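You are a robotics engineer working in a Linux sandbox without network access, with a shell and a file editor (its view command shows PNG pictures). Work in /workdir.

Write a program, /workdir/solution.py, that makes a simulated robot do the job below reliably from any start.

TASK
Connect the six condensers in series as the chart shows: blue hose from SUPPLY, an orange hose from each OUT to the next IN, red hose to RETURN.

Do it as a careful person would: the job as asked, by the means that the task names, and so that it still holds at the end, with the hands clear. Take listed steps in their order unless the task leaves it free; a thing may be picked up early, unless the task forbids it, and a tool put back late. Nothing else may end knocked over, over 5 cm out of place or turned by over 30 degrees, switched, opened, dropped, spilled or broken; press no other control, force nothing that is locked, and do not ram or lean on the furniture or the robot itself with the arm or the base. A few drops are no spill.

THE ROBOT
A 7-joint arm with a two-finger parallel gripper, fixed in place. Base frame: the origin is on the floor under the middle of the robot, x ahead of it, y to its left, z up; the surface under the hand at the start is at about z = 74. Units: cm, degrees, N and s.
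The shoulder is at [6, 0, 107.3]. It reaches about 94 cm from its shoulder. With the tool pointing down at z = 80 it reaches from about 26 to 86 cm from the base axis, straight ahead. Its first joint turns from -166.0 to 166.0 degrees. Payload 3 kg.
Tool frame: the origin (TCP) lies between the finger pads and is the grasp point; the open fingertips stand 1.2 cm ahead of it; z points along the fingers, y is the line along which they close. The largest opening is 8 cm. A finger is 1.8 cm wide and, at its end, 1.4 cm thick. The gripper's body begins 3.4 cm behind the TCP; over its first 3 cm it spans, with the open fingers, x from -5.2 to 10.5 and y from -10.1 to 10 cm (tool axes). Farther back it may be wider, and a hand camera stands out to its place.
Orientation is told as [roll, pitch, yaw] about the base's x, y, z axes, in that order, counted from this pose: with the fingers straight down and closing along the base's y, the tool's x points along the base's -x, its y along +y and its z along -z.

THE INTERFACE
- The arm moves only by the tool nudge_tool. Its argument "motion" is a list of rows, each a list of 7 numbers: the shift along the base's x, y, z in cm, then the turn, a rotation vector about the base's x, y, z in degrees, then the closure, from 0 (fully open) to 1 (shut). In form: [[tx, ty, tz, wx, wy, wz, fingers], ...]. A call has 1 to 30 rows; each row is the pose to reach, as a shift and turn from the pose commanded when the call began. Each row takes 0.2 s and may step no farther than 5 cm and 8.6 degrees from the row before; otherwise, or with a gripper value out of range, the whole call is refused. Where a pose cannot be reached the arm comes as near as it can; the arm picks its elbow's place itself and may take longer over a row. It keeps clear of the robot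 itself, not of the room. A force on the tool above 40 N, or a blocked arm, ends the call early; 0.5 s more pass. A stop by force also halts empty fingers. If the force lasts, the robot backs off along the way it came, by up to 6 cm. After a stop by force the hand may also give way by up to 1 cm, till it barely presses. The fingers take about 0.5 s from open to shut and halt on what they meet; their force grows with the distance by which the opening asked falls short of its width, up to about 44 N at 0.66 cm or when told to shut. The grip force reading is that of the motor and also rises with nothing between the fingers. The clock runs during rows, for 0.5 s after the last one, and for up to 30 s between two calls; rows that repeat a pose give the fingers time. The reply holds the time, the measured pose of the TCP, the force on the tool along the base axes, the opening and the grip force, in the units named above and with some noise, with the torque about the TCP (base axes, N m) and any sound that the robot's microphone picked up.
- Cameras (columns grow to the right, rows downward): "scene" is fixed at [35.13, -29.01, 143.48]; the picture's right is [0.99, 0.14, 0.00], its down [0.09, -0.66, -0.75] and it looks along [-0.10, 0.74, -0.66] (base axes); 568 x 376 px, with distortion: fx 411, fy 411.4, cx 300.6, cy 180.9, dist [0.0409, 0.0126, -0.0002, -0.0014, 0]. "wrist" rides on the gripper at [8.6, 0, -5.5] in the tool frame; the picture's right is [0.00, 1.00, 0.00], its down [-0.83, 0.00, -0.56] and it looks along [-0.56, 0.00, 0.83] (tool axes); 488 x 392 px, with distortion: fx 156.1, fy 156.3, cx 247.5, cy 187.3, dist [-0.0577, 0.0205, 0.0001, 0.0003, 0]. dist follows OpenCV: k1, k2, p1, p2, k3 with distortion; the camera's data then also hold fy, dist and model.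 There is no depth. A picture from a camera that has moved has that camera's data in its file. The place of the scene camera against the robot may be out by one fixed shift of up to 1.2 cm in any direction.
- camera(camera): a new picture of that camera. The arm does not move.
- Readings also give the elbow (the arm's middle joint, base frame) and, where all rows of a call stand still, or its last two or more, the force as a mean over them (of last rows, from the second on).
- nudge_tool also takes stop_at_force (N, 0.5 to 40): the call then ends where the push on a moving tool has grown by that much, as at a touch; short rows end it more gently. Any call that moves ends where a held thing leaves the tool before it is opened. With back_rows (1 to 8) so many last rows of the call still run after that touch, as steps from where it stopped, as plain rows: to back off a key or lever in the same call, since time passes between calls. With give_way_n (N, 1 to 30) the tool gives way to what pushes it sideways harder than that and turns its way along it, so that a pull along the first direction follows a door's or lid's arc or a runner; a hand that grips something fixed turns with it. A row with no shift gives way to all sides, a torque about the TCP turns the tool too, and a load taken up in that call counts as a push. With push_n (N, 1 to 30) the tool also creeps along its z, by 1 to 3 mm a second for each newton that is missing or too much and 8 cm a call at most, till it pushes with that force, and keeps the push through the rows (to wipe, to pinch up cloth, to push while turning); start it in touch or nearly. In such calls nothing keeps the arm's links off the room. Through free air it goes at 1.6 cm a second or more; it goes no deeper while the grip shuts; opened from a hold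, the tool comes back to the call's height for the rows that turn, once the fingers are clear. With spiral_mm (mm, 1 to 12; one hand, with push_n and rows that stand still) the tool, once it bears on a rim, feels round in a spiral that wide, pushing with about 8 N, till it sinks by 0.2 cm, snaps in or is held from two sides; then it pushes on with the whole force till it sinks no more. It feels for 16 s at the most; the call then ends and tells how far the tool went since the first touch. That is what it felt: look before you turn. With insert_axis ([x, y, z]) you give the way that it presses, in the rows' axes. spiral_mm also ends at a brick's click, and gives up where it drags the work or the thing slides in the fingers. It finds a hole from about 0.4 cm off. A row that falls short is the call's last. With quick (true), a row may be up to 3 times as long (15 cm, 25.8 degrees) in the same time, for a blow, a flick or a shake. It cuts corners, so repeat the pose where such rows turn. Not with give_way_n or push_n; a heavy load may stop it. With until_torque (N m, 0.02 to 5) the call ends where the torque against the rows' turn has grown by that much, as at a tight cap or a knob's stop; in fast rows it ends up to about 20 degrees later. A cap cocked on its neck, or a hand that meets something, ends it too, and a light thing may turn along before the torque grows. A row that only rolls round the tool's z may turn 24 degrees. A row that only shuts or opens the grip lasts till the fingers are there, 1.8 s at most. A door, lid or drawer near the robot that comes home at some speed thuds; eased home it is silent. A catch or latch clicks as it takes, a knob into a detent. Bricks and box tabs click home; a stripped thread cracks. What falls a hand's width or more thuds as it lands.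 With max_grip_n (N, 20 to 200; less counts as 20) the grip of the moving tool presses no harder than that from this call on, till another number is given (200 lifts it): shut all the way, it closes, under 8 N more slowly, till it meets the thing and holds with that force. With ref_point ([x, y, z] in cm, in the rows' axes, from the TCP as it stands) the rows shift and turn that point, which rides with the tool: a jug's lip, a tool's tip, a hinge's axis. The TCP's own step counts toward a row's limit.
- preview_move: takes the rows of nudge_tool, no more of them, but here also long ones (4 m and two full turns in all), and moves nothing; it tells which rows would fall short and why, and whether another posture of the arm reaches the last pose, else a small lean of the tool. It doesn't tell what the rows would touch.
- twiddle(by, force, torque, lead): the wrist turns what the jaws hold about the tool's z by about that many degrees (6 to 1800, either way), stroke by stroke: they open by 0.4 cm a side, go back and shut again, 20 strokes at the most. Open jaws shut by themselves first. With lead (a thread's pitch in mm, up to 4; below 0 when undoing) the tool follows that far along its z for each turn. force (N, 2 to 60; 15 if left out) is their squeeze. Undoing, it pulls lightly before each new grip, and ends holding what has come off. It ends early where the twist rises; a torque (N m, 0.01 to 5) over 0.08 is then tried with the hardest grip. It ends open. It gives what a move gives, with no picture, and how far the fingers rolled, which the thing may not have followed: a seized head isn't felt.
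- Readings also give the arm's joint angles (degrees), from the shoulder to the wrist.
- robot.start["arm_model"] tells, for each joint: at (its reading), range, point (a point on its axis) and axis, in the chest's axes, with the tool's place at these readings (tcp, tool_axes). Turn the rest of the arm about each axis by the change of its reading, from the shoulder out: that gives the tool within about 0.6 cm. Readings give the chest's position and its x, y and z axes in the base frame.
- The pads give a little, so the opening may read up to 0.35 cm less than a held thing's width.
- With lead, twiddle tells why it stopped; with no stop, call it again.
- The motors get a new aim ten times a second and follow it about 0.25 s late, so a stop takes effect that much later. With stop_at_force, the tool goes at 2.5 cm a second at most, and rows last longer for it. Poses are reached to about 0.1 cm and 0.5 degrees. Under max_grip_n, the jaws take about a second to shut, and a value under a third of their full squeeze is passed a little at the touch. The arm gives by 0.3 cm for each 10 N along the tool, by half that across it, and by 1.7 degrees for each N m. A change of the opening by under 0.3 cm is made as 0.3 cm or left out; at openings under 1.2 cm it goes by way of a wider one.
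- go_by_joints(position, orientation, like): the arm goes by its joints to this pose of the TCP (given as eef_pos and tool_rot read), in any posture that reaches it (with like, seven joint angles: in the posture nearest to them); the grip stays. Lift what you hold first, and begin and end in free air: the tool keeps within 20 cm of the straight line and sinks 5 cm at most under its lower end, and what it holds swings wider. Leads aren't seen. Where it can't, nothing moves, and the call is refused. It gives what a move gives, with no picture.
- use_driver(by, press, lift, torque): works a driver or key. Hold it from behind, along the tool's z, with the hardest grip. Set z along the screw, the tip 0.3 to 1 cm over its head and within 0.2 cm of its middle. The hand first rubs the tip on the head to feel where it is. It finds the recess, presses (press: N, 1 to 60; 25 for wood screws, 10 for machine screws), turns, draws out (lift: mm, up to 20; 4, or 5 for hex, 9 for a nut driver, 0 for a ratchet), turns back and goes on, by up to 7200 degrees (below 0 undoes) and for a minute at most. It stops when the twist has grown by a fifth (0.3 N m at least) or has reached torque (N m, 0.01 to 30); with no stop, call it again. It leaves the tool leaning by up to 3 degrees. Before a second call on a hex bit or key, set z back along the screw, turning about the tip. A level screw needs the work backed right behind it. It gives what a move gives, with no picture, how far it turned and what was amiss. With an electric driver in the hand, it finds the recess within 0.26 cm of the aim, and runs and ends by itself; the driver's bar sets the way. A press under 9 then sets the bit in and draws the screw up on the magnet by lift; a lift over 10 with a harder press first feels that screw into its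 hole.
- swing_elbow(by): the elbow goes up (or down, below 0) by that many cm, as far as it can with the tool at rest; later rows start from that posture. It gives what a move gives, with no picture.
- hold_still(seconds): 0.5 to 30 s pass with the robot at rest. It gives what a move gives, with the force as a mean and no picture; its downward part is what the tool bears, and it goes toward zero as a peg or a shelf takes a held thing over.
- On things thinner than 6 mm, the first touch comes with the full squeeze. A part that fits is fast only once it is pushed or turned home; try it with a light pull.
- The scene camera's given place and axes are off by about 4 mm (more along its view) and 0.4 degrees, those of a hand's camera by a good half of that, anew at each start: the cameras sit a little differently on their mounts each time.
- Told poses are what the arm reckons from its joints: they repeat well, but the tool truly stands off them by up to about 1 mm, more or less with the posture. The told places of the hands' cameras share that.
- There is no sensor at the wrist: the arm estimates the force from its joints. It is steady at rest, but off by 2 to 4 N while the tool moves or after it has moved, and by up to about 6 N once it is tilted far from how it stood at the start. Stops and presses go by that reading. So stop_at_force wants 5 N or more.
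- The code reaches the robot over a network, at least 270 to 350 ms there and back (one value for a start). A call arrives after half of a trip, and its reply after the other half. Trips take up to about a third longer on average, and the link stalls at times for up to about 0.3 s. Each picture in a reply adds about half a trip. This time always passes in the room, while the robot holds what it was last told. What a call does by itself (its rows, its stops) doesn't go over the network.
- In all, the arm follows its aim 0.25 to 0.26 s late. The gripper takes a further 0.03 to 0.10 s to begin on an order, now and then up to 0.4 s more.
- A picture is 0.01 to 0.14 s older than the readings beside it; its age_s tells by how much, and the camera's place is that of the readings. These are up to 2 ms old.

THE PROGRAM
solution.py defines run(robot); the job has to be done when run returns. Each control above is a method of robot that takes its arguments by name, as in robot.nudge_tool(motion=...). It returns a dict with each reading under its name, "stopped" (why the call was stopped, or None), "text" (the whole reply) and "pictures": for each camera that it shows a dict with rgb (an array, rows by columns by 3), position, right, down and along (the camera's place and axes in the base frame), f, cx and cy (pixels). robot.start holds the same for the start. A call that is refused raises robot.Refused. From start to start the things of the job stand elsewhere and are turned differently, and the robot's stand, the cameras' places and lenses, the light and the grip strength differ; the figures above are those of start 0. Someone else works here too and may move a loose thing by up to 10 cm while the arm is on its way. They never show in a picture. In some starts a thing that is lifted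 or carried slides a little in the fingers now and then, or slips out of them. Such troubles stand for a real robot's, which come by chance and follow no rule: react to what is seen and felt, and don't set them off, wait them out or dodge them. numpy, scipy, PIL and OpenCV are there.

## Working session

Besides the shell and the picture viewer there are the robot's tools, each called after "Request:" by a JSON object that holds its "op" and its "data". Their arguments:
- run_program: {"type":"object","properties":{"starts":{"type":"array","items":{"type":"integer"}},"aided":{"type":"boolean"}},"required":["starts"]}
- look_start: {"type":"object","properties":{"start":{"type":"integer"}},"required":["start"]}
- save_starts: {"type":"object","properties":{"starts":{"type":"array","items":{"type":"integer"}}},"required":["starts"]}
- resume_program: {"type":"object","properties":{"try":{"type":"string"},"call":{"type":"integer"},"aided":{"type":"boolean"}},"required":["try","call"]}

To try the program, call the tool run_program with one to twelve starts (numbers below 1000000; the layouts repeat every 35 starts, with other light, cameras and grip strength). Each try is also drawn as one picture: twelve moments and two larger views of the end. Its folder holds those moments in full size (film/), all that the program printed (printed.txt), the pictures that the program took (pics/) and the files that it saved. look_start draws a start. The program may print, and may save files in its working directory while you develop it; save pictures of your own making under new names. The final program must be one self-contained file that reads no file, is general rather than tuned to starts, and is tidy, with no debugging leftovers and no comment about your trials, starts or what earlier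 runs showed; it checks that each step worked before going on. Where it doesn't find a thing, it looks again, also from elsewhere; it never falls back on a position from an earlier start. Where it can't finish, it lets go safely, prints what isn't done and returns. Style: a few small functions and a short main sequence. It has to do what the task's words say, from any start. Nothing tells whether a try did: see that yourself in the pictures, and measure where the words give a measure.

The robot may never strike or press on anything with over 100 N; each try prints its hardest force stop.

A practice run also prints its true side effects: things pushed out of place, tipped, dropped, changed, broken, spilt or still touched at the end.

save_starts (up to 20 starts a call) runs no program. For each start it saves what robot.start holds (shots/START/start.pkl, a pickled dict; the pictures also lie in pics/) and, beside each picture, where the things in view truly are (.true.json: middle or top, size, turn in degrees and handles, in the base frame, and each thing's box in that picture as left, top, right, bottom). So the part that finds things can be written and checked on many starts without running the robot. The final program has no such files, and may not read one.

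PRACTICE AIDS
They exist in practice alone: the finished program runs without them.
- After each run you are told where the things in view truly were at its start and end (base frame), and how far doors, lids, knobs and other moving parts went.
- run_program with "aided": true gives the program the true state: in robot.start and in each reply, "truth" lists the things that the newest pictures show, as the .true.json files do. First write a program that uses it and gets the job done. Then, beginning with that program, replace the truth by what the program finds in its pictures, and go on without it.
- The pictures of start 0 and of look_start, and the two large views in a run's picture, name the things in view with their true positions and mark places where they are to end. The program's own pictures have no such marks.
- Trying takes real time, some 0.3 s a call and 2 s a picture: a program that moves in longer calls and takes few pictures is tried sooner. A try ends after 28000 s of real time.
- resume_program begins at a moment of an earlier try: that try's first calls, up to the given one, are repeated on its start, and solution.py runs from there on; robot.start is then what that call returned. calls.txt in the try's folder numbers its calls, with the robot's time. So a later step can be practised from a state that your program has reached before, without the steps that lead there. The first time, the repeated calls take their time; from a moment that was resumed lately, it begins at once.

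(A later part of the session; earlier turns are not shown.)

```bash
cd /workdir && ls && wc -l src/*.py && cat src/e_act.py
```

```text
base.py
benches.pkl
cl.py
ds.py
ds2.py
ds3.py
ds4.py
e1.py
e2.py
e3.py
e4.py
e5.py
e6.py
ef.py
ef2.py
ef3.py
ef4.py
ef5.py
ev.sh
exp1.py
hoses.pkl
ih.py
inhand.pkl
kin.py
lib.py
m1.py
m2.py
m3.py
m4.py
mk.sh
off.py
p.out
pb.py
pf.py
pics
ports.pkl
pv.sh
runs
sheet.py
shots
sm.py
solution.py
src
src_015
src_016
start0
sv.py
sv2.py
t1.py
t10.py
t11.py
t2.py
t3.py
t4.py
t5.py
t6.py
t7.py
t8.py
t9.py
tr.sh
v
z.py
  203 src/a_core.py
   95 src/b_arm.py
  258 src/c_see.py
  107 src/d_plan.py
  314 src/e_act.py
   27 src/z_debug.py
 1004 total


def set_up(robot):
    """Find the manifold and calibrate the wrist camera on its ports."""
    arm = Arm(robot, find_manifold(robot.start["pictures"].values()))
    arm.go(np.r_[arm.at[:2], max(arm.at[2], 22)], opening=1.3)
    arm.go((np.array([24, -16, 20.0]), hand_frame(0)))
    arm.lower_elbow()
    views = [arm.look_from([u, -15, 14], hand_frame(-10)) for u in (8, 24, 40)]
    arm.bench = find_manifold([view.picture for view in views])
    for point, pitch, yaw in (([40, -5, 12], 5, 25), ([34, -3, 11], 46, 0), ([12, -3, 11], 46, 0), ([8, -5, 12], 5, -25)):
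        views.append(arm.look_from(point, hand_frame(pitch, yaw)))
    arm.bench, arm.mount = calibrate(views, arm.bench)
    return arm


def survey(arm, colours):
    """The hoses of these colours that lie loose, and the views that show them."""
    stations = [([u, -14 - 3 * (k % 2), 13], hand_frame(-12 + 18 * (k % 2))) for k, u in enumerate(range(-5, 56, 12))]
    stations = stations[::-1] if arm.at[0] > 25 else stations
    arm.travel(*stations[0], opening=1.3)
    views = [arm.look_from(*station) for station in stations]
    ends = [find_couplings(views, colour, [-18, -33, -4.7], [68, -3, -1]) for colour in colours]
    return [hose for some in ends for hose in join_ends(views, some)], views


def view_ports(arm, left, right):
    """Views of the ports between two places on the manifold: from the front, well to both sides, and from above."""
    low = [([u, -7.5, 7.5], hand_frame(44)) for u in np.linspace(left - 12, right + 13, round((right - left) / 9) + 4)]
    high = [([u + 6, -8, 13], hand_frame(5)) for u in np.arange(right, left - 1, -12)]
    arm.travel(*low[0], opening=1.3)
    return [arm.look_from(*station) for station in low + high]


def pitch_of(held):
    return np.degrees(np.arctan2(held.axis[0], held.axis[2]))


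def tip_of(held):
    return held.centre + 2.02 * held.axis


def close_on(arm, grasp, width):
    """Go in from the stand-off and shut the fingers; True if they hold something of about this width."""
    if not arm.go(grasp.point - 0.6 * grasp.way, step=0.5, stop_at_force=12):
        return False
    if grasp.on_table:
        if not arm.go(grasp.point + 0.5 * grasp.way, step=0.1, stop_at_force=6):
            note('touch', f1((arm.at - grasp.point) @ grasp.way))  # DEBUG
            arm.go(arm.at - 0.1 * grasp.way, rest=1)
    else:
        arm.go(grasp.point, step=0.3, stop_at_force=8)
    arm.go(opening=0)
    return width - 0.4 < arm.gap < width + 0.1


def let_go(arm, way, opening):
    """Open the fingers and back out."""
    arm.go(opening=opening, rest=2)
    arm.go(arm.at - 2 * way, arm.at - 6 * way, step=1.5)


def as_gripped(end):
    """A coupling that stands on its tip is stood upright sideways by the fingers."""
    return end._replace(axis=unit(end.axis * [0.3, 1, 1])) if end.axis[2] < -0.8 else end


def take(arm, target, balls, views):
    """Grasp a coupling for plugging, after a close look if there are views of it; its pose in the tool frame, or None."""
    seen = planned = as_gripped(target)
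    grasp = next((g for g in plan_grasps(planned, balls, TILTS)[:24:3] if g.cost < 3 and arm.reaches((g.point, g.frame))), None)
    if grasp is None:
        return None
    note('grasp', f1(grasp.cost), f1(grasp.point), f1(grasp.frame[:, 2]), f1(grasp.way), grasp.opening, grasp.on_table)  # DEBUG
    arm.travel(grasp.point - 7 * grasp.way, grasp.frame, opening=grasp.opening)
    arm.go((grasp.point - 3 * grasp.way, grasp.frame), step=1.5, rest=1)
    if views:
        seen = look_closer(arm.look(), views, target, grasp.way)
        if seen is None:
            let_go(arm, grasp.way, grasp.opening)
            return None
        seen = as_gripped(seen)
        spin = Rotation.align_vectors([seen.axis], [planned.axis])[0].as_matrix()
        grasp = grasp._replace(point=seen.centre + spin @ (grasp.point - planned.centre), frame=spin @ grasp.frame, way=spin @ grasp.way)
    for again in (True, False):
        arm.go((grasp.point - 1.8 * grasp.way, grasp.frame), opening=grasp.opening, step=1.0, rest=1)
        if not close_on(arm, grasp, 1.3):
            let_go(arm, grasp.way, grasp.opening)
            return None
        held = seen._replace(centre=(seen.centre - arm.at) @ arm.frame * [1, 0, 1], axis=unit(seen.axis @ arm.frame * [1, 0, 1]))
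        note('held', f1(held.centre), f1(held.axis))  # DEBUG
        if grasp.way[2] > -0.7:
            return held
        found = in_hand([arm.look(hide_hand=False)], arm.at, arm.frame, held, 0.03)
        slid = (found.centre - held.centre) @ held.axis
        if slid > -0.25 or not again:
            return found
        arm.go(opening=grasp.opening, rest=1)
        grasp, seen = grasp._replace(point=grasp.point + 1.2 * slid * seen.axis), seen._replace(centre=seen.centre + 1.2 * slid * seen.axis)


def drag(arm, hose, hoses, avoid):
    """Drag a hose to a free place on the table, drawing its ends apart on the last stretch."""
    spin, shift = free_place(hose, [other for other in hoses if other is not hose], avoid)
    pivot = left_end(hose).centre
    for grasp, place in handles(hose, hose_balls(hoses, hose))[:6]:
        goal, frame = pivot + shift + spin @ (grasp.point - pivot), spin @ grasp.frame
        if not arm.reaches((grasp.point, grasp.frame), (goal, frame)):
            continue
        note('drag', f1(grasp.cost), f1(place.centre), f1(place.score), f1(goal))  # DEBUG
        arm.travel(grasp.point + [0, 0, 8], grasp.frame, opening=grasp.opening)
        arm.go((grasp.point - 2 * grasp.way, grasp.frame), step=1.5, rest=1)
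        if close_on(arm, grasp, 1.3 if place.score else 0.6):
            goal[2] = arm.at[2] - max(place.centre[2] - LYING, 0)
            near, far = sorted(hose.line[[0, -1]], key=lambda end: np.linalg.norm(end - place.centre))
            apart = spin @ unit((near - far) * [1, 1, 0]) * np.clip(6 - np.linalg.norm(near - far), 0, 3) * 1.5
            arm.go(arm.at + 2.5 * UP, (goal - apart + 2 * UP, frame), goal + 0.8 * UP, step=1.5)
            arm.go(goal + 0.1 * UP, step=0.5, stop_at_force=6)
        let_go(arm, -UP, 2.2)
        return


def inspect(arm, held, port, hover, yaw, twice):
    """Look at the held coupling over the port, and first before the blue manifold if `twice`; its pose and the port's mouth."""
    def pose(tip, pitch):
        return tip - hand_frame(pitch, yaw) @ tip_of(held), hand_frame(pitch, yaw)

    views, mouth, pitch = [], np.array([PORTS[port], 0, 0]), min(pitch_of(held), 54)
    if twice:
        front = np.array([PORTS[[port, port ^ 1]].mean(), -8, hover[2]])
        arm.go(pose(mouth + hover, pitch), pose(front, pitch), pose(front * [1, 1, 0] + 1.5 * UP, 12), step=2.0, rest=2)
        views.append(arm.look(hide_hand=False))
        arm.go(pose(front, pitch), step=2.0)
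    arm.go(pose(mouth + hover, pitch), step=2.0, rest=2)
    views.append(arm.look(hide_hand=False))
    return in_hand(views, arm.at, arm.frame, held, 0.04 if twice else 0.1), mouth + port_shift(views[-1], port)


def find_hole(arm, touch, frame):
    """Set the tip down around the place where the port should be; the height at which it met the port, or None."""
    for offset in POKES:
        if not arm.go((touch + offset + 0.5 * UP, frame), step=0.3, rest=1) or np.linalg.norm(arm.at - touch - offset) > 0.9:
            return None
        arm.go(arm.at - 1.1 * UP, step=0.15, rest=2)
        note('poke', f1(offset), f1(arm.at - touch))  # DEBUG
        if arm.at[2] < touch[2] - 0.17:
            return touch[2]
        touch = touch + max(arm.at[2] - touch[2] - 0.05, 0) * UP
        arm.go(arm.at + 1.1 * UP, step=0.4)
    return None


def push_home(arm, held, level):
    """Push on into the port, rocking the coupling about its tip if it sticks; True once it has clicked home."""
    clicks, pops, sent = arm.clicks, arm.pops, 0.6
    for deeper, rock in ((0.7, 0), (0.55, 0), (0.1, 4), (0.1, -8), (0.1, 8), (0.2, -4)):
        frame = turn(arm.frame[:, 1], -rock) @ arm.frame
        free = arm.go((arm.at + (arm.frame - frame) @ tip_of(held) - deeper * UP, frame), step=0.12, rest=2)
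        sent, depth = sent + deeper, level - arm.at[2]
        note('push', f1(sent), f1(depth))  # DEBUG
        if arm.clicks > clicks or not free or depth < 0.25:
            break
    if free:
        arm.go(arm.at + (sent - depth - 0.15) * UP, step=0.4)
    return arm.clicks - clicks > arm.pops - pops


def plug(arm, held, port, yaw, hover):
    """Let the held coupling down from `hover`, feel for the port and push it in; True once it has clicked home."""
    for attempt in range(4):
        held, mouth = inspect(arm, held, port, np.array(hover), yaw, attempt > 0)
        frame = hand_frame(min(pitch_of(held) + 1, 57), yaw)
        touch = mouth - frame @ tip_of(held)
        if arm.gap < 0.9 or attempt and not (25 < pitch_of(held) < 64 and touch[2] > 2.15):
            return False
        clicks = arm.clicks
        arm.go((touch + np.array(hover) * [1, 1, 0] + UP, frame), step=1.0)
        arm.go(touch + UP, step=0.8)
        level = find_hole(arm, touch, frame)
        if arm.clicks > clicks or level is not None and push_home(arm, held, level):
            return True
        arm.go(arm.at + 2 * UP, step=0.5)
    return False


def lay_down(arm, held, spot):
    """Put the held coupling on the table with its tip toward the robot."""
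    frame = hand_frame(pitch_of(held) - 90)
    point = np.r_[spot, LYING + 0.3] - frame @ held.centre
    arm.go(np.r_[arm.at[:2], 8], np.array([arm.at[0] + 3, -14, 10]), step=2.0)
    arm.go((point + [0, 4, 10], frame), step=2.5)
    arm.go(point, step=1.0, stop_at_force=8)
    let_go(arm, -UP, 2.4)


def plug_first(arm, held, port, yaw, landing):
    """Plug in a hose that hangs by one end, or else lay it back on the table; True if it is plugged."""
    landing = np.minimum(landing, [45.5 - PORTS[port], 9, 0])
    if plug(arm, held, port, yaw, landing + 5 * UP):
        arm.go(opening=1.9, rest=2)
        aside = 0.5 * arm.frame[:, 1] * np.sign(arm.frame[0, 1])
        arm.go(arm.at + 0.4 * UP, arm.at + 0.4 * UP + aside, opening=2.9, rest=1)
        let_go(arm, turn(UP, yaw) @ unit([0, 1, -0.15]), 2.9)
        return True
    if arm.gap > 0.9:
        lay_down(arm, held, [PORTS[port] + 3, -19])
    return False


def choose_hose(arm, hoses, port, tried):
    """The hose to work on next, whether it can be taken for plugging as it lies, and a place that it should leave."""
    def failures(hose):
        return sum(np.linalg.norm(left_end(hose).centre - spot) < 1.5 for spot in tried)

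    leaning = [h for h in hoses if (np.abs(h.line - [PORTS[port] + 3.5, 0, 5]) < [9, 6, 6]).all(1).any() and failures(h) < 3]
    choices = []
    for hose in (h for h in hoses if h.colour == seated(port).colour):
        end, balls = left_end(hose), hose_balls(hoses, hose)
        grasps = plan_grasps(end, balls, TILTS, rolls=[0]) if failures(hose) < 2 else []
        doubt = 0.8 * (len(hose.ends) < 2) + 4 * max(0.68 - end.score, 0)
        ready = bool(grasps) and grasps[0].cost + doubt < 1.3 + 0.2 * len(tried) and arm.reaches((grasps[0].point, grasps[0].frame))
        cost = grasps[0].cost if ready else 1.5 + min([grasp.cost for grasp, _ in handles(hose, balls)] + [9])
        choices.append((cost + doubt + failures(hose) + 0.03 * end.centre[0] - 3 * any(hose is h for h in leaning), hose, ready))
    note('choices', [(f1(c[0]), bool(c[2]), f1(left_end(c[1]).centre, 0)) for c in choices], 'leaning', len(leaning))  # DEBUG
    if not choices:
        return None, False, None
    _, hose, ready = min(choices, key=lambda choice: choice[0])
    blocking = [h for h in leaning if h is not hose]
    return (blocking + [hose])[0], ready and not blocking, left_end(hose).centre if blocking or failures(hose) else None


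def start_hose(arm, port, plugged, tried):
    """Plug the first end of a loose hose into the port, or clear the way for that; True if it is plugged."""
    hoses, views = survey(arm, {seated(k).colour for k in range(len(PORTS)) if k not in plugged})
    hose, ready, avoid = choose_hose(arm, hoses, port, tried)
    if hose is None:
        return False
    tried.append(left_end(hose).centre)
    if not ready:
        drag(arm, hose, hoses, avoid)
        return False
    held = take(arm, left_end(hose), hose_balls(hoses, hose), views)
    if held is None or not arm.go(arm.at + 8 * UP, step=2.0):
        return False
    lane = np.array([np.clip(arm.at[0], 0, 50), -14, 13]), hand_frame(pitch_of(held), -10)
    return (arm.go(lane, np.array([PORTS[port] + 2.5, -13, 13]), np.array([PORTS[port] + 2.5, -4, 11]), step=2.5)
            and plug_first(arm, held, port, -10, (2.5, -0.3, 0)))


def finish_hose(arm, port, plugged):
    """Plug the free end of the hose in the pair's other port into this one; None if that end cannot be taken."""
    middle = PORTS[[port, port ^ 1]].mean() + 1
    views = view_ports(arm, middle, middle)
    ends = free_ends(views, port ^ 1, [seated(k) for k in plugged])
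    held = take(arm, ends[0], post_balls(plugged), views) if ends else None
    if held is None:
        return False if ends else None
    arm.go(arm.at + max(4 - arm.at[2], 1.5) * UP, step=1.5)
    done = plug(arm, held, port, 0, 3 * UP)
    if not done and arm.gap > 0.9:
        arm.go(np.array([PORTS[port] + 1, -1.5, 0.2]) - arm.frame @ tip_of(held), step=1.0)
    let_go(arm, unit([0, 1, -0.15]), 2.0)
    return done


def replug(arm, port, plugged, side, yaw, landing):
    """Pull a hose out and plug it in anew, so that its free end comes to rest elsewhere."""
    note('REPLUG', port, side, yaw)  # DEBUG
    held, pops = take(arm, seated(port), post_balls(plugged), []), arm.pops
    if held is None:
        return
    arm.go(arm.at + 1.6 * UP, step=0.2)
    arm.pops = max(arm.pops - 1, pops)
    plugged.discard(port)
    arm.go(arm.at + 5 * UP, step=1.5)
    if plug_first(arm, held, port // 2 * 2 + side, yaw, landing):
        plugged.add(port // 2 * 2 + side)


def check_ports(arm, plugged):
    """Strike out the ports whose couplings have come out; after a pop, feel for those that the views leave in doubt."""
    views = view_ports(arm, 0, PORTS[max(plugged)])
    states = {port: port_state(views, port) for port in sorted(plugged, reverse=True)}
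    lost = {port for port, state in states.items() if state is False}
    for port in (port for port, state in states.items() if state is None):
        if len(lost) < arm.pops:
            if take(arm, seated(port), post_balls(plugged), []) is None:
                lost.add(port)
            else:
                let_go(arm, unit([0, 1, -0.15]), 2.0)
    note('EV lost%s' % sorted(lost))  # DEBUG
    plugged -= lost
    arm.pops = 0


def run(robot):
    arm, plugged, tried, landings, misses = set_up(robot), set(), [], cycle(LANDINGS), 0
    for _ in range(100):
        if plugged and (arm.pops or len(plugged) == len(PORTS)):
            check_ports(arm, plugged)
        if len(plugged) == len(PORTS):
            break
        port = min(set(range(len(PORTS))) - plugged)
        note('LINK', port) if not tried and not misses and port % 2 == 0 else None  # DEBUG
        done = finish_hose(arm, port, plugged) if port ^ 1 in plugged else start_hose(arm, port, plugged, tried)
        if done:
            plugged.add(port)
            tried, misses = [], 0
        elif port ^ 1 in plugged and not arm.pops:
            misses += 1
            if done is None or misses % 3 == 0:
                replug(arm, port ^ 1, plugged, *next(landings))
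    arm.travel([24, -16, 16], hand_frame(10))
    print("plugged", len(plugged))
```

```bash
cd /workdir && cat src/a_core.py src/b_arm.py
```

```text
"""Connect six condensers in series: blue hose, five orange hoses, red hose."""
from collections import namedtuple
from itertools import combinations, cycle, product

import cv2
import numpy as np
from scipy.optimize import least_squares
from scipy.spatial import cKDTree
from scipy.spatial.transform import Rotation

UP = np.array([0.0, 0.0, 1.0])
TOOL_DOWN = np.diag([-1.0, 1.0, -1.0])
TABLE = 74.0
PORT_HEIGHT = 4.8
PORTS = np.array([0] + [4.7 + 7 * k + d for k in range(6) for d in (0, 3.2)] + [47.6])
HOSE_LENGTH, STEP = 29.6, 0.78
LYING = 0.65 - PORT_HEIGHT
MANIFOLD = np.array([[-3, -3.1, -PORT_HEIGHT], [50.7, 2, 0]])
# Boxes that the hand keeps out of: manifold, table, base plate, condenser rack, chart, the neighbours' things.
SOLIDS = np.array([MANIFOLD, [[-99, -99, -99], [99, 99, -PORT_HEIGHT]], [[-3.5, -4.5, -9], [51.2, 12, -2.8]],
                   [[-3, 6, -9], [51, 14, 9.8]], [[-9, 16, -9], [60, 40, 35]],
                   [[-99, -24, -9], [-13.5, 0, -0.6]], [[-99, -30, -9], [-21, 40, 6]], [[73, -12, -9], [99, 40, 12]]])
TILTS = [44, 48, 51, 54, 38]
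# Places at which to feel for a port, around the expected one.
POKES = np.array([(0, 0, 0), (0, -0.3, 0), (0, 0.3, 0), (0, -0.6, 0), (0, 0.6, 0), (0.3, 0, 0), (-0.3, 0, 0)])
# Ways to plug a hose in anew: which port of its pair, the hand's yaw, and where beside the port the hose is let down.
LANDINGS = [(0, -15, (5, -2.2, 0)), (0, -20, (6, -1, 0)), (1, 0, (3, -1.5, 0)), (0, 10, (4, 0.5, 0))]
ORANGE, RED, BLUE, WHITE, CLEAR = range(5)
HUES = {ORANGE: (61, 17), RED: (4, 22), BLUE: (-124, 18)}

# Points on a coupling: distance from the sleeve's middle toward the tip, radius, degrees from the camera's side.
FACES = np.array([(s, 0.65, a) for s in (-0.75, 0, 0.75) for a in (-42, 0, 42)] + [(-1.55, 0.42, 0), (-2.3, 0.3, 0), (-2.8, 0, 0)])
SIDES = np.array([(s, r, a) for s, r in ((-0.8, 0.65), (-0.3, 0.65), (0.3, 0.65), (0.8, 0.65), (-1.55, 0.42), (1.6, 0.22), (-2.3, 0.3))
                  for a in (-90, 90)])
RIMS = np.array([(s, 0.65, a) for s in (1.1, -1.1) for a in (-50, 50)] + [(-1.9, 0.3, 0)])
CUE_WEIGHTS = np.r_[[1] * 9, 2, 2, 1.5, [1] * 8, [0.5] * 6, [1.5] * 5]
# Its exact outline: flanks (distance, offset across), steps (the same, outer and inner radius), the round tip.
FLANKS = np.array([(s, side * r) for side in (-1, 1) for s, r in (
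    (-1.7, 0.41), (-1.37, 0.46), (-0.8, 0.605), (-0.4, 0.605), (0.3, 0.605), (0.6, 0.605), (0.9, 0.605), (1.35, 0.27), (1.65, 0.27))])
STEPS = np.array([(s, side * x, outer, inner) for side in (-1, 1) for s, outer, inner, offsets in (
    (1.07, 0.605, 0.27, (0.08, 0.4, 0.5)), (-1.07, 0.605, 0.5, (0.11, 0.33, 0.54)), (-1.93, 0.37, 0.3, (0.07, 0.2))) for x in offsets])
TIP = np.array([(np.sin(a), np.cos(a)) for a in np.radians([-45, -15, 15, 45])])

Coupling = namedtuple("Coupling", "colour centre axis score")
Hose = namedtuple("Hose", "colour ends line")
Grasp = namedtuple("Grasp", "cost point frame way opening on_table")


def unit(v):
    v = np.asarray(v, float)
    return v / np.maximum(np.linalg.norm(v, axis=-1, keepdims=True), 1e-9)


def ramp(x, zero, one):
    return np.clip((x - zero) / (one - zero), 0, 1)


def turn(axis, degrees):
    return Rotation.from_rotvec(unit(axis) * degrees, degrees=True).as_matrix()


def angle(a, b):
    return np.degrees(np.arccos(np.clip(np.sum(unit(a) * unit(b), -1), -1, 1)))


class Bench:
    """The manifold's frame: x along the ports from SUPPLY, y toward the condensers, z up from their faces."""

    def __init__(self, origin, yaw):
        self.origin, self.yaw, self.axes = np.array(origin, float), yaw, turn(UP, yaw)

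    def to_base(self, points):
        return np.asarray(points) @ self.axes.T + self.origin

    def from_base(self, points):
        return (np.asarray(points) - self.origin) @ self.axes


class View:
    """A picture with its camera; `mount` corrects the told place, `bench` sets the frame."""

    def __init__(self, picture, bench=None, mount=np.zeros(6)):
        self.picture = picture
        self.rgb = cv2.GaussianBlur(picture["rgb"].astype(np.float32), (0, 0), 0.5)
        self.log = np.log(picture["rgb"].astype(np.float32) + 10)
        tint = self.log[:300] - self.log[:300].mean(2, keepdims=True)
        self.log -= np.median(tint.reshape(-1, 3), 0)
        self.place(bench, mount)
        r, g, b = cv2.split(cv2.GaussianBlur(self.log, (0, 0), 0.5))
        hue, strength = np.degrees(np.arctan2(g - b, r - g)), np.hypot(g - b, r - g)
        paints = [ramp(strength, 0.2, 0.55) * ramp(abs(hue - mid), span, span - 7) for mid, span in HUES.values()]
        white = ramp(strength, 0.35, 0.15) * ramp(g - np.median(g[:300]), -0.7, -0.1)
        self.paint = np.dstack(paints + [white, np.ones_like(g)]).astype(np.float32)

    def hide_hand(self, at, frame, gap):
        """Mark the part of the picture that the gripper covers."""
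        clear = np.ones(self.log.shape[:2], np.uint8)
        parts = [[(x, y, z) for x in (-3, 2.7) for y in (-10, -5, 0, 5, 10) for z in (-3.4, -4)]]
        for side in (-1, 1):
            parts.append([(x, side * (gap / 2 + y), z) for x in (-1.05, 1.05)
                          for y, z in ((-0.1, 1.3), (1.5, 1.3), (0.3, -3.4), (2.9, -2), (2.9, -3.4))])
        for part in parts:
            cv2.fillConvexPoly(clear, cv2.convexHull(self.pixels(at + np.array(part) @ frame.T).astype(np.int32)), 0)
        self.paint *= clear[..., None]
        return self

    def place(self, bench, mount):
        told = np.array([self.picture[k] for k in ("right", "down", "along")], float)
        self.axes = Rotation.from_rotvec(mount[3:], degrees=True).as_matrix() @ told
        self.eye = self.picture["position"] + mount[:3] @ told
        if bench is not None:
            self.axes, self.eye = self.axes @ bench.axes, bench.from_base(self.eye)
        return self

    def pixels(self, points):
        p = self.picture
        k1, k2, p1, p2, k3 = p.get("dist", np.zeros(5))
        c = ((points - self.eye) @ self.axes.T).astype(points.dtype)
        depth = np.maximum(c[..., 2], 0.3 * np.hypot(c[..., 0], c[..., 1]) + 1e-6)
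        x, y = c[..., 0] / depth, c[..., 1] / depth
        r = x * x + y * y
        gain = 1 + r * (k1 + r * (k2 + r * k3))
        return np.stack([p["f"] * (x * gain + 2 * p1 * x * y + p2 * (r + 2 * x * x)) + p["cx"],
                         p.get("fy", p["f"]) * (y * gain + p1 * (r + 2 * y * y) + 2 * p2 * x * y) + p["cy"]], -1)

    def sample(self, image, points):
        """The image's values where the points show; zero outside the picture."""
        at = self.pixels(points).astype(np.float32).reshape(-1, 2)
        rows = np.pad(at, ((0, 1024 - len(at) % 1024), (0, 0))).reshape(-1, 1024, 2)
        got = cv2.remap(image, rows, None, cv2.INTER_LINEAR)
        return got.reshape(-1, *image.shape[2:])[:len(at)].reshape(*points.shape[:-1], *image.shape[2:])


def plane(xs, ys, z):
    x, y = np.meshgrid(xs, ys)
    return np.dstack([x, y, np.full(x.shape, float(z))])


def find_manifold(pictures):
    """Rough frame of the blue bar with its seven red ports, or None."""
    cells = np.arange(-100, 100, 0.4)
    top = plane(cells, cells, TABLE + PORT_HEIGHT)
    blue = red = 0
    for view in map(View, pictures):
        r, g, b = cv2.split(view.log)
        bluish = view.sample(np.clip((b - r) / 0.5, 0, 1), top)
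        warm = view.sample(r - g, top)
        spots = cv2.GaussianBlur(warm, (0, 0), 1.2) - cv2.GaussianBlur(warm, (0, 0), 4)
        blue, red = np.maximum(blue, bluish), red + np.clip(spots / 0.3, -1, 1) * cv2.blur(bluish, (11, 11))
    x, y = np.meshgrid(*[np.arange(-75, 76) * 0.4] * 2)
    best = (0.0, None)
    for yaw in np.arange(-180, 180, 1.5):
        along, back = turn(UP, yaw).T[:2]
        u, n = x * along[0] + y * along[1], x * back[0] + y * back[1]
        bar = (abs(u) < 26.8) & (abs(n + 0.6) < 2.5)
        rim = (abs(u) < 30) & (abs(n + 0.6) < 7) & ~bar
        dots = np.hypot(abs(u[..., None] + PORTS[-1] / 2 - PORTS[[2, 4, 6, 8, 10, 12, 13]]).min(-1), n) < 0.6
        score = np.maximum(cv2.filter2D(blue, -1, bar / bar.sum() - rim / rim.sum()), 0)
        score *= cv2.filter2D(red, -1, dots / dots.sum()) * (top @ back > 30) * (np.hypot(*top.T[:2]).T < 95)
        at = np.unravel_index(score.argmax(), score.shape)
        if score[at] > best[0]:
            best = (score[at], Bench(top[at] - PORTS[-1] / 2 * along, yaw))
    note('manifold score', best[0])  # DEBUG
    return best[1] if best[0] > 0.05 else None


def spot_port(view, port, reach):
    """The pixel at which a port's ring shows, sought within `reach` of its expected place, or None."""
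    step = 0.05
    ring = np.hypot(*np.meshgrid(*[np.arange(-27, 28) * step] * 2))
    pattern = (ring < 1.06) * (1.0 if port % 2 == 0 and port or port == 13 else 0.6)
    pattern[(ring > 0.92) & (ring < 1.06)], pattern[ring < 0.28] = 1.1, 0
    cells = np.arange(-27 - int(reach / step), 28 + int(reach / step)) * step
    patch = view.sample(view.picture["rgb"][..., 0].astype(np.float32), plane(PORTS[port] + cells, cells, 0))
    match = cv2.matchTemplate(patch, cv2.GaussianBlur(pattern.astype(np.float32), (0, 0), 1.6), cv2.TM_CCOEFF_NORMED)
    i, j = np.unravel_index(match.argmax(), match.shape)
    if match[i, j] < 0.8 or patch.min() == 0 or not (0 < i < len(match) - 1 and 0 < j < len(match) - 1):
        return None
    peak = [(m[0] - m[2]) / (2 * (m[0] - 2 * m[1] + m[2]) - 1e-9) for m in (match[i, j - 1:j + 2], match[i - 1:i + 2, j])]
    return view.pixels(np.array([PORTS[port] + cells[j + 27] + peak[0] * step, cells[i + 27] + peak[1] * step, 0]))


def calibrate(views, bench):
    """Fit the manifold's frame and the wrist camera's true mount to the port rings in all views."""
    x = np.r_[bench.origin, bench.yaw, np.zeros(6)]
    for reach in (1.5, 0.6, 0.3):
        seen = []
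        for view in views:
            view.place(Bench(x[:3], x[3]), x[4:])
            spots = {k: spot_port(view, k, reach) for k in range(14) if np.linalg.norm([PORTS[k], 0, 0] - view.eye) < 30}
            spots = {k: s for k, s in spots.items() if s is not None}
            if spots:
                seen.append((view, np.outer(PORTS[list(spots)], [1, 0, 0]), np.array(list(spots.values()))))
        if sum(len(s[1]) for s in seen) < 2 * len(views):
            return None

        def misfit(x):
            errors = [(v.place(Bench(x[:3], x[3]), x[4:]).pixels(p) - s).ravel() for v, p, s in seen]
            return np.concatenate(errors + [x[4:] / 0.25 * 0.3])

        x = least_squares(misfit, x, loss="soft_l1", f_scale=0.5).x
    note('calib', [len(s[1]) for s in seen], x.round(3).tolist(), 'rms', np.sqrt(np.mean(misfit(x)[:-6] ** 2)).round(3))  # DEBUG
    return Bench(x[:3], x[3]), x[4:]


def hand_frame(pitch, yaw=0.0):
    """Tool axes in the bench frame, camera on the robot's side; pitch > 0 points the fingers away from the robot."""
    return turn(UP, yaw) @ turn([1, 0, 0], pitch) @ np.array([[0.0, -1, 0], [-1, 0, 0], [0, 0, -1]])


class Arm:
    """The robot, driven in the bench frame."""

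    def __init__(self, robot, bench):
        self.robot, self.bench, self.mount, self.reply = robot, bench, np.zeros(6), robot.start
        self.opening, self.clicks, self.pops = robot.start["finger_gap"], 0, 0

    @property
    def at(self):
        return self.bench.from_base(self.reply["eef_pos"])

    @property
    def frame(self):
        return self.bench.axes.T @ Rotation.from_euler("xyz", self.reply["tool_rot"], degrees=True).as_matrix() @ TOOL_DOWN

    @property
    def gap(self):
        return self.reply["finger_gap"]

    def rows(self, start, poses):
        grip = float(np.clip(1 - self.opening / 8, 0, 1))
        return [[*map(float, self.bench.axes @ (p - start[0])),
                 *map(float, self.bench.axes @ Rotation.from_matrix(r @ start[1].T).as_rotvec(degrees=True)), grip] for p, r in poses]

    def go(self, *stops, opening=None, step=3.5, rest=0, **options):
        """Move through stops, each a point or a (point, frame) pair; True if nothing stopped the move."""
        self.opening = self.opening if opening is None else opening
        path = [(self.at, self.frame)]
        for stop in stops or [self.at]:
            (p0, r0), (p1, r1) = path[-1], stop if isinstance(stop, tuple) else (stop, path[-1][1])
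            spin = Rotation.from_matrix(r1 @ r0.T).as_rotvec()
            count = int(max(np.linalg.norm(p1 - p0) / step, np.degrees(np.linalg.norm(spin)) / 7.5)) + 1
            path += [(p0 + (p1 - p0) * s, Rotation.from_rotvec(spin * s).as_matrix() @ r0)
                     for s in np.arange(1, count + 1) / count]
        path += path[-1:] * rest
        for first in range(0, len(path) - 1, 30):
            self.reply = self.robot.nudge_tool(motion=self.rows(path[first], path[first + 1:first + 31]), **options)
            self.listen(self.reply)
            trace(self, path[-1])  # DEBUG
            if self.reply["stopped"]:
                return False
        return True

    def listen(self, reply):
        """Count the clicks of couplings that go home and the pops of those that come out."""
        self.clicks += str(reply.get("heard")).count("snap")
        self.pops += str(reply.get("heard")).count("pop")

    def reaches(self, *poses):
        reply = self.robot.preview_move(motion=self.rows((self.at, self.frame), poses))
        note('short', reply['text'][:150]) if "would fall short" in reply else None  # DEBUG
        return "would fall short" not in reply

    def travel(self, point, frame, **options):
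        """Go to a pose by way of the free air in front of the manifold."""
        point = np.array(point, float)
        lane = [np.array([p[0], min(p[1], -13), max(p[2], 12)]) for p in (self.at, point)]
        if np.linalg.norm(point - self.at) < 12 and angle(frame[:, 2], self.frame[:, 2]) < 40:
            return self.go((point, frame), **options)
        return self.go(lane[0], (lane[1], frame), point, **options)

    def lower_elbow(self):
        """Swing the elbow out to the side, where the wrist can tilt far enough over the near ports."""
        point = self.bench.to_base([24, -14, 16])
        bearing = np.degrees(np.arctan2(point[1], point[0] - 6))
        side = 1 if bearing < 30 else -1
        self.travel([24, -14, 16], hand_frame(0))
        turned = Rotation.from_matrix(self.bench.axes @ hand_frame(0) @ TOOL_DOWN).as_euler("xyz", degrees=True)
        for share in (0.5, 1.0):
            swing = side * share
            like = [bearing + 85 * swing, 62 * share, -85 * swing, 125, 68 * swing, 70, bearing - self.bench.yaw - 90 - 42 * swing]
            try:
                self.reply = self.robot.go_by_joints(position=point.tolist(), orientation=turned.tolist(), like=like)
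            except self.robot.Refused as e:
                note('refused', e)  # DEBUG
                continue
            trace(self, (self.at, self.frame))  # DEBUG

    def look(self, hide_hand=True):
        shot = self.robot.camera(camera="wrist")
        self.listen(shot)
        keep(self, shot)  # DEBUG
        view = View(shot["pictures"]["wrist"], self.bench, self.mount)
        return view.hide_hand(self.at, self.frame, self.gap) if hide_hand else view

    def look_from(self, point, frame, **options):
        self.go((np.array(point, float), frame), rest=1, **options)
        return self.look()
```

```bash
cd /workdir && cat src/c_see.py
```

```text
def directions(count):
    """Unit vectors spread evenly over the sphere."""
    k = np.arange(count) + 0.5
    z, spin = 1 - 2 * k / count, k * np.pi * (3 - 5 ** 0.5)
    return np.c_[np.sqrt(1 - z * z) * np.cos(spin), np.sqrt(1 - z * z) * np.sin(spin), z]


def behind_manifold(points, eye):
    """Whether the manifold's body hides the points from the eye."""
    ends = (MANIFOLD[:, None] + [[[0.1]], [[-0.1]]] - eye) / (points.reshape(-1, 3) - eye + 1e-9)
    enter, leave = ends.min(0).max(1), ends.max(0).min(1)
    return ((enter < leave) & (enter < 1) & (leave > 0)).reshape(points.shape[:-1])


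def hose_likeness(views, colour, points):
    """0..1: how well the points show the hose's colour in all views that see them."""
    total = seen = 0
    for view in views:
        paint = view.sample(view.paint[..., [colour, CLEAR]], points)
        weight = paint[..., 1] * ~behind_manifold(points, view.eye)
        total, seen = total + weight * np.log(0.08 + 0.92 * paint[..., 0]), seen + weight
    return np.exp((total + np.log(0.1) * np.maximum(2 - seen, 0)) / np.maximum(seen, 2))


def coupling_score(views, colour, centres, axes, blur):
    """0..1: how well couplings at these poses match the views, by their colours and outlines."""
    total = seen = 0
    for view in views:
        sight = unit(view.eye - centres)
        facing = np.sum(sight * axes, 1, keepdims=True)
        across = unit(np.cross(axes, sight))
        toward, upward = np.cross(across, axes), np.cross(sight, across)

        def at(rows, flip=1):
            s, r, a = rows[:, 0], rows[:, 1], np.radians(rows[:, 2])
            return (centres[:, None] + s[:, None] * axes[:, None] + (r * np.sin(a))[:, None] * across[:, None]
                    + (r * np.cos(a) * flip)[..., None] * toward[:, None])

        def contrast(points, normal):
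            step = view.sample(view.log, points + blur * normal[:, None]) - view.sample(view.log, points - blur * normal[:, None])
            return np.tanh(np.linalg.norm(step, axis=-1) / 0.7)

        paint = view.sample(view.paint, at(FACES))
        sleeve = paint[:, :9, WHITE if colour == ORANGE else colour]
        side, rim = contrast(at(SIDES), across), contrast(at(RIMS, np.where(facing * RIMS[:, 0] > 0, -1, 1)), upward)
        cues = np.c_[sleeve, 1 - paint[:, 9, :3].sum(1).clip(0, 1), paint[:, 10:, colour], side, rim]
        weight = paint[..., CLEAR].min(1) * ~behind_manifold(centres, view.eye) * (1.05 - facing[:, 0] ** 2)
        weight *= np.minimum(20 / np.linalg.norm(view.eye - centres, axis=1), 2) ** 2
        total, seen = total + weight * (np.log(0.05 + 0.95 * cues) @ CUE_WEIGHTS) / CUE_WEIGHTS.sum(), seen + weight
    return np.exp((total + np.log(0.1) * 0.1) / (seen + 0.1))


def outline_score(views, centres, axes, blur):
    """How sharp the views' edges are along the outlines of couplings at these poses; `blur` is in pixels."""
    total = seen = 0
    for view in views:
        sight = view.eye - centres
        distance = np.linalg.norm(sight, axis=1)
        across = unit(np.cross(axes, sight))
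        toward, upward = np.cross(across, axes), unit(np.cross(sight, across))
        s, x, outer, inner = STEPS.T
        shown = (np.sum(sight * axes, 1, keepdims=True) - s) * s > 0
        front = np.sqrt(outer ** 2 - x ** 2)
        depth = np.where(shown, np.where(abs(x) < inner, np.sqrt(abs(inner ** 2 - x ** 2)), -front), front)
        tip = TIP[:, :1] * across[:, None] + TIP[:, 1:] * upward[:, None]
        plane_axes = np.stack([axes, across], 1)
        points = centres[:, None] + np.concatenate([FLANKS @ plane_axes, STEPS[:, :2] @ plane_axes + depth[..., None] * toward[:, None],
                                                    1.75 * axes[:, None] + 0.27 * tip], 1)
        normals = np.concatenate([across[:, None].repeat(len(FLANKS), 1), upward[:, None].repeat(len(STEPS), 1), tip], 1)
        normals *= (blur * distance / view.picture["f"])[:, None, None]
        edges = np.linalg.norm(view.sample(view.rgb, points + normals) - view.sample(view.rgb, points - normals), axis=-1)
        middle = centres.mean(0, keepdims=True)
        weight = view.sample(view.paint, middle + [[-1.5], [0], [1.5]] * axes.mean(0))[:, CLEAR].min() * ~behind_manifold(middle, view.eye)[0]
        weight /= distance.mean() ** 2
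        total, seen = total + weight * np.log1p(edges / 15).mean(1), seen + weight
    return total / (seen + 1e-9)


def nearest(views, point):
    """The views that show the point, without those from much farther off."""
    ranges = np.array([np.linalg.norm(view.eye - point) + 1000 * (view.sample(view.paint, point[None])[0, CLEAR] == 0) for view in views])
    return [view for view, far in zip(views, ranges) if far <= max(1.7 * ranges.min(), min(np.sort(ranges)[:4][-1], 40))]


def climb(score, guess, freedom, rounds):
    """The best-scoring pose near the guess; each row of `freedom` is a likely change of its centre and axis."""
    random = np.random.default_rng(0)
    mean, cov = np.zeros(len(freedom)), np.eye(len(freedom))
    for k in range(rounds):
        tries = random.multivariate_normal(mean, cov, 200)
        poses = np.r_[guess.centre, guess.axis] + tries @ freedom
        scores = score(poses[:, :3], unit(poses[:, 3:]), k)
        best = tries[np.argsort(scores)[-24:]]
        mean, cov = best.mean(0), 0.25 * cov + 0.9 * np.cov(best.T)
    return Coupling(guess.colour, guess.centre + mean @ freedom[:, :3], unit(guess.axis + mean @ freedom[:, 3:]), scores.max())


def fit_coupling(views, guess, freedom=np.diag([0.3, 0.3, 0.3, 0.15, 0.15, 0.15])):
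    """The pose near the guess that matches a coupling's colours best."""
    views = nearest(views, guess.centre)
    return climb(lambda centres, axes, _: coupling_score(views, guess.colour, centres, axes, 0.15), guess, freedom, 9)


def refine(views, guess, freedom=np.diag([0.15, 0.15, 0.15, 0.1, 0.1, 0.1])):
    """The pose near the guess at which the outline fits best."""
    views = nearest(views, guess.centre)
    best = climb(lambda centres, axes, k: outline_score(views, centres, axes, max(0.8, 2 - 0.4 * k)), guess, freedom, 14)
    return best._replace(score=guess.score)


def find_couplings(views, colour, low, high, known=()):
    """The couplings on hoses of this colour within a box, best first, but for the known ones."""
    grid = np.stack(np.meshgrid(*[np.arange(a, b, 0.35, dtype=np.float32) for a, b in zip(low, high)]), -1).reshape(-1, 3)
    grid = grid[sum(view.sample(view.paint[..., colour].copy(), grid) for view in views) > 1]
    ends = grid[hose_likeness(views, colour, grid) > 0.4]
    ways = directions(120).astype(np.float32)
    ends, axes = np.repeat(ends, len(ways), 0), np.tile(ways, (len(ends), 1))
    for offset, wanted in ((-1.0, True), (0.75, False)):
        keep = (hose_likeness(views, colour, ends + offset * axes) > 0.35) == wanted
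        ends, axes = ends[keep], axes[keep]
    centres = ends + 2.2 * axes
    keep = (room_clearance(centres, SOLIDS[:3]) > 0.2) & (hose_likeness(views, WHITE if colour == ORANGE else colour, centres) > 0.4)
    centres, axes = centres[keep], axes[keep]
    score = coupling_score(views, colour, centres, axes, 0.28)
    found = list(known)
    for _ in range(30):
        for end in found:
            score[(np.linalg.norm(centres - end.centre, axis=1) < 1.25) & (axes @ end.axis > 0)] = 0
        if score.max(initial=0) < 0.25:
            break
        k = score.argmax()
        end = fit_coupling(views, Coupling(colour, centres[k], axes[k], 0))
        note('found', colour, f1(end.centre, 1), f1(end.axis, 1), f1(end.score)) if end.score > 0.45 else None  # DEBUG
        score[np.linalg.norm(centres - centres[k], axis=1) < 0.9] = 0
        if end.score > 0.53:
            found.append(refine(views, end))
    found.sort(key=lambda c: -c.score)
    return [c for k, c in enumerate(found) if c.score < 1 and all(np.linalg.norm(c.centre - o.centre) > 1.15 for o in found[:k])]


def follow_hose(views, start, length):
    """Beam search along the hose from a coupling: the likeliest centre lines of this length and their scores."""
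    bends = directions(300)[:30]
    lines, ways, scores = (start.centre - 1.9 * start.axis)[None, None], -start.axis[None], np.zeros(1)
    for _ in range(round(length / STEP)):
        side = unit(np.cross(ways, [0.31, 0.12, 0.94]))
        turned = (bends @ np.stack([side, np.cross(ways, side), ways], 1)).reshape(-1, 3)
        parent = np.repeat(np.arange(len(ways)), len(bends))
        points = lines[parent, -1] + STEP * turned
        total = scores[parent] + np.log(hose_likeness(views, start.colour, points)) - 3 * (1 - np.tile(bends[:, 2], len(ways)))
        total -= 3 * (points[:, 2] < -PORT_HEIGHT) + 3 * (np.linalg.norm(lines[parent, :-6] - points[:, None], axis=2) < 0.45).any(1)
        order = np.argsort(-total)
        cells = np.round(np.c_[points / 0.45, turned / 0.6])[order].astype(int) @ 1000 ** np.arange(6)
        keep = order[np.sort(np.unique(cells, return_index=True)[1])[:200]]
        lines, ways, scores = np.concatenate([lines[parent[keep]], points[keep, None]], 1), turned[keep], total[keep]
    return lines, scores


def meet(one, other):
    """How well two traced halves of a hose meet (0 is perfect, below that worse), and their joint centre line."""
    (a, score_a), (b, score_b) = one, other
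    miss = np.linalg.norm(a[:, None, -1] - b[:, -1], axis=2)
    kink = 1 + unit(a[:, -1] - a[:, -2]) @ unit(b[:, -1] - b[:, -2]).T
    fit = score_a[:, None] + score_b - 2 * miss ** 2 - 8 * kink
    m, n = np.unravel_index(fit.argmax(), fit.shape)
    return fit[m, n] * STEP / HOSE_LENGTH, np.vstack([a[m], b[n, ::-1]])


def join_ends(views, ends):
    """Hoses from couplings of one colour: two ends belong together where their halves of the hose meet."""
    halves = [follow_hose(views, end, HOSE_LENGTH / 2) for end in ends]
    pairs = [(*meet(halves[i], halves[j]), i, j) for i, j in combinations(range(len(ends)), 2)]
    hoses, single = [], set(range(len(ends)))
    for fit, line, i, j in sorted(pairs, key=lambda p: -p[0]):
        near = np.linalg.norm(ends[i].centre - ends[j].centre) < 6.5
        if (fit > (-2.5 if near else -1.0) or ends[i].colour != ORANGE) and {i, j} <= single:
            hoses.append(Hose(ends[i].colour, [ends[i], ends[j]], line))
            single -= {i, j}
            note('pair', f1(ends[i].centre, 1), f1(ends[j].centre, 1), f1(fit))  # DEBUG
    return hoses + [Hose(ends[i].colour, [ends[i]], follow_hose(views, ends[i], HOSE_LENGTH)[0][0]) for i in single]


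def free_ends(views, fixed, posts):
    """Couplings that may be the other end of the hose in port `fixed`, likeliest first."""
    first, u = seated(fixed), PORTS[fixed]
    half, ranked = follow_hose(views, first, HOSE_LENGTH / 2), []
    for end in find_couplings(views, first.colour, [u - 9, -9, -4.7], [u + 14, 6, 7.5], posts):
        on_top = end.centre[1] > -3.5 and -0.5 < end.centre[2] < 4.5
        if end.score > (0.58 if on_top else 0.72) and min(np.linalg.norm(end.centre - post.centre) for post in posts) > 1.3:
            fit, _ = meet(half, follow_hose(views, end, HOSE_LENGTH / 2))
            note('candidate', f1(end.centre - [u, 0, 0], 1), f1(end.axis, 1), f1(end.score), f1(fit))  # DEBUG
            if fit > -0.7 or on_top:
                ranked.append((end.score + 0.03 * max(fit, -3) + 0.1 * (on_top and end.axis[2] < -0.8), end))
    return [end for _, end in sorted(ranked, key=lambda item: -item[0])]


def look_closer(view, views, target, way):
    """The coupling's pose with a close view added, or None if it is no longer there."""
    slack = np.eye(3) - 0.7 * np.outer(way, way)
    near = fit_coupling([view], target, np.kron(np.diag([0.15, 0.05]), slack))
    seen = refine([view, *views], target)
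    note('close', f1(target.centre), f1(target.axis), '->', f1(seen.centre), f1(seen.axis), f1(near.centre), f1(near.score))  # DEBUG
    if near.score < min(target.score - 0.2, 0.6):
        return None
    return seen if angle(near.centre - view.eye, seen.centre - view.eye) < 2 else near


def in_hand(views, at, frame, held, trust):
    """The held coupling's pose in the tool frame, as the views show it; `trust` weighs the pose believed so far."""
    for view in views:
        view.eye, view.axes = views[-1].eye, views[-1].axes
    guess, side = held._replace(centre=at + frame @ held.centre, axis=frame @ held.axis), frame[:, 1]
    normal = np.cross(side, guess.axis)

    def score(centres, axes, k):
        off = centres - guess.centre
        surprise = np.log1p(np.c_[off @ guess.axis / 0.3, off @ normal / 0.25, axes @ normal / 0.1] ** 2).sum(1) + (off @ side / 0.2) ** 2
        return (outline_score(views, centres, axes, max(0.8, 1.4 - 0.3 * k))
                + 0.7 * coupling_score(views, held.colour, centres, axes, 0.15) - trust * surprise)

    tries = np.array(list(product(np.arange(-1.2, 1.21, 0.1), np.arange(-0.6, 1.01, 0.2), np.radians(range(-20, 21, 5)))))
    centres, axes = guess.centre + tries[:, :2] @ [guess.axis, normal], unit(guess.axis + tries[:, 2:] * normal)
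    k = score(centres, axes, 0).argmax()
    freedom = np.block([[np.array([0.12 * guess.axis, 0.2 * normal, 0.1 * side]), np.zeros((3, 3))], [np.zeros(3), 0.08 * normal]])
    best = climb(score, guess._replace(centre=centres[k], axis=axes[k]), freedom, 9)
    seen = held._replace(centre=(best.centre - at) @ frame, axis=best.axis @ frame)
    note('in hand', f1(held.centre), f1(held.axis), '->', f1(seen.centre), f1(pitch_of(seen)), len(views) + trust)  # DEBUG
    return seen


def port_shift(view, near):
    """How far the ports stand from where they were expected, as this view shows the free ones around `near`."""
    spots = {k: spot_port(view, k, 0.6) for k in range(14) if abs(PORTS[k] - PORTS[near]) < 15}
    spots = {k: s for k, s in spots.items() if s is not None}
    points, pixels = np.outer(PORTS[list(spots)], [1, 0, 0]), np.reshape(list(spots.values()), (-1, 2))
    fit = least_squares(lambda d: np.r_[(view.pixels(points + d) - pixels).ravel(), d * 2], np.zeros(3), loss="soft_l1", f_scale=0.4)
    note('ports', list(spots), f1(fit.x), f1(np.sqrt(np.mean(fit.fun ** 2))))  # DEBUG
    return fit.x


def seated(port):
    """The coupling that belongs in a port, as it stands when it has clicked home."""
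    return Coupling(BLUE if port < 2 else ORANGE if port < 12 else RED, np.array([PORTS[port], 0, 1.1]), -UP, 1)


def port_state(views, port):
    """True if a coupling is seen to sit all the way down in the port, False if not, None if the views don't tell."""
    views = nearest(views, seated(port).centre)
    fit = fit_coupling(views, seated(port), np.diag([0.06, 0.06, 0.35, 0.03, 0.03, 0]))
    fit = refine(views, fit, np.diag([0.06, 0.06, 0.15, 0.03, 0.03, 0]))
    off = fit.centre - seated(port).centre
    hole = any(spot_port(view, port, 0.3) is not None for view in views)
    note('seat', port, f1(off), hole, f1(fit.score))  # DEBUG
    if hole or fit.score > 0.6 and off[2] > 0.45:
        return False
    return True if fit.score > 0.5 and np.linalg.norm(off) < 0.3 else None
```

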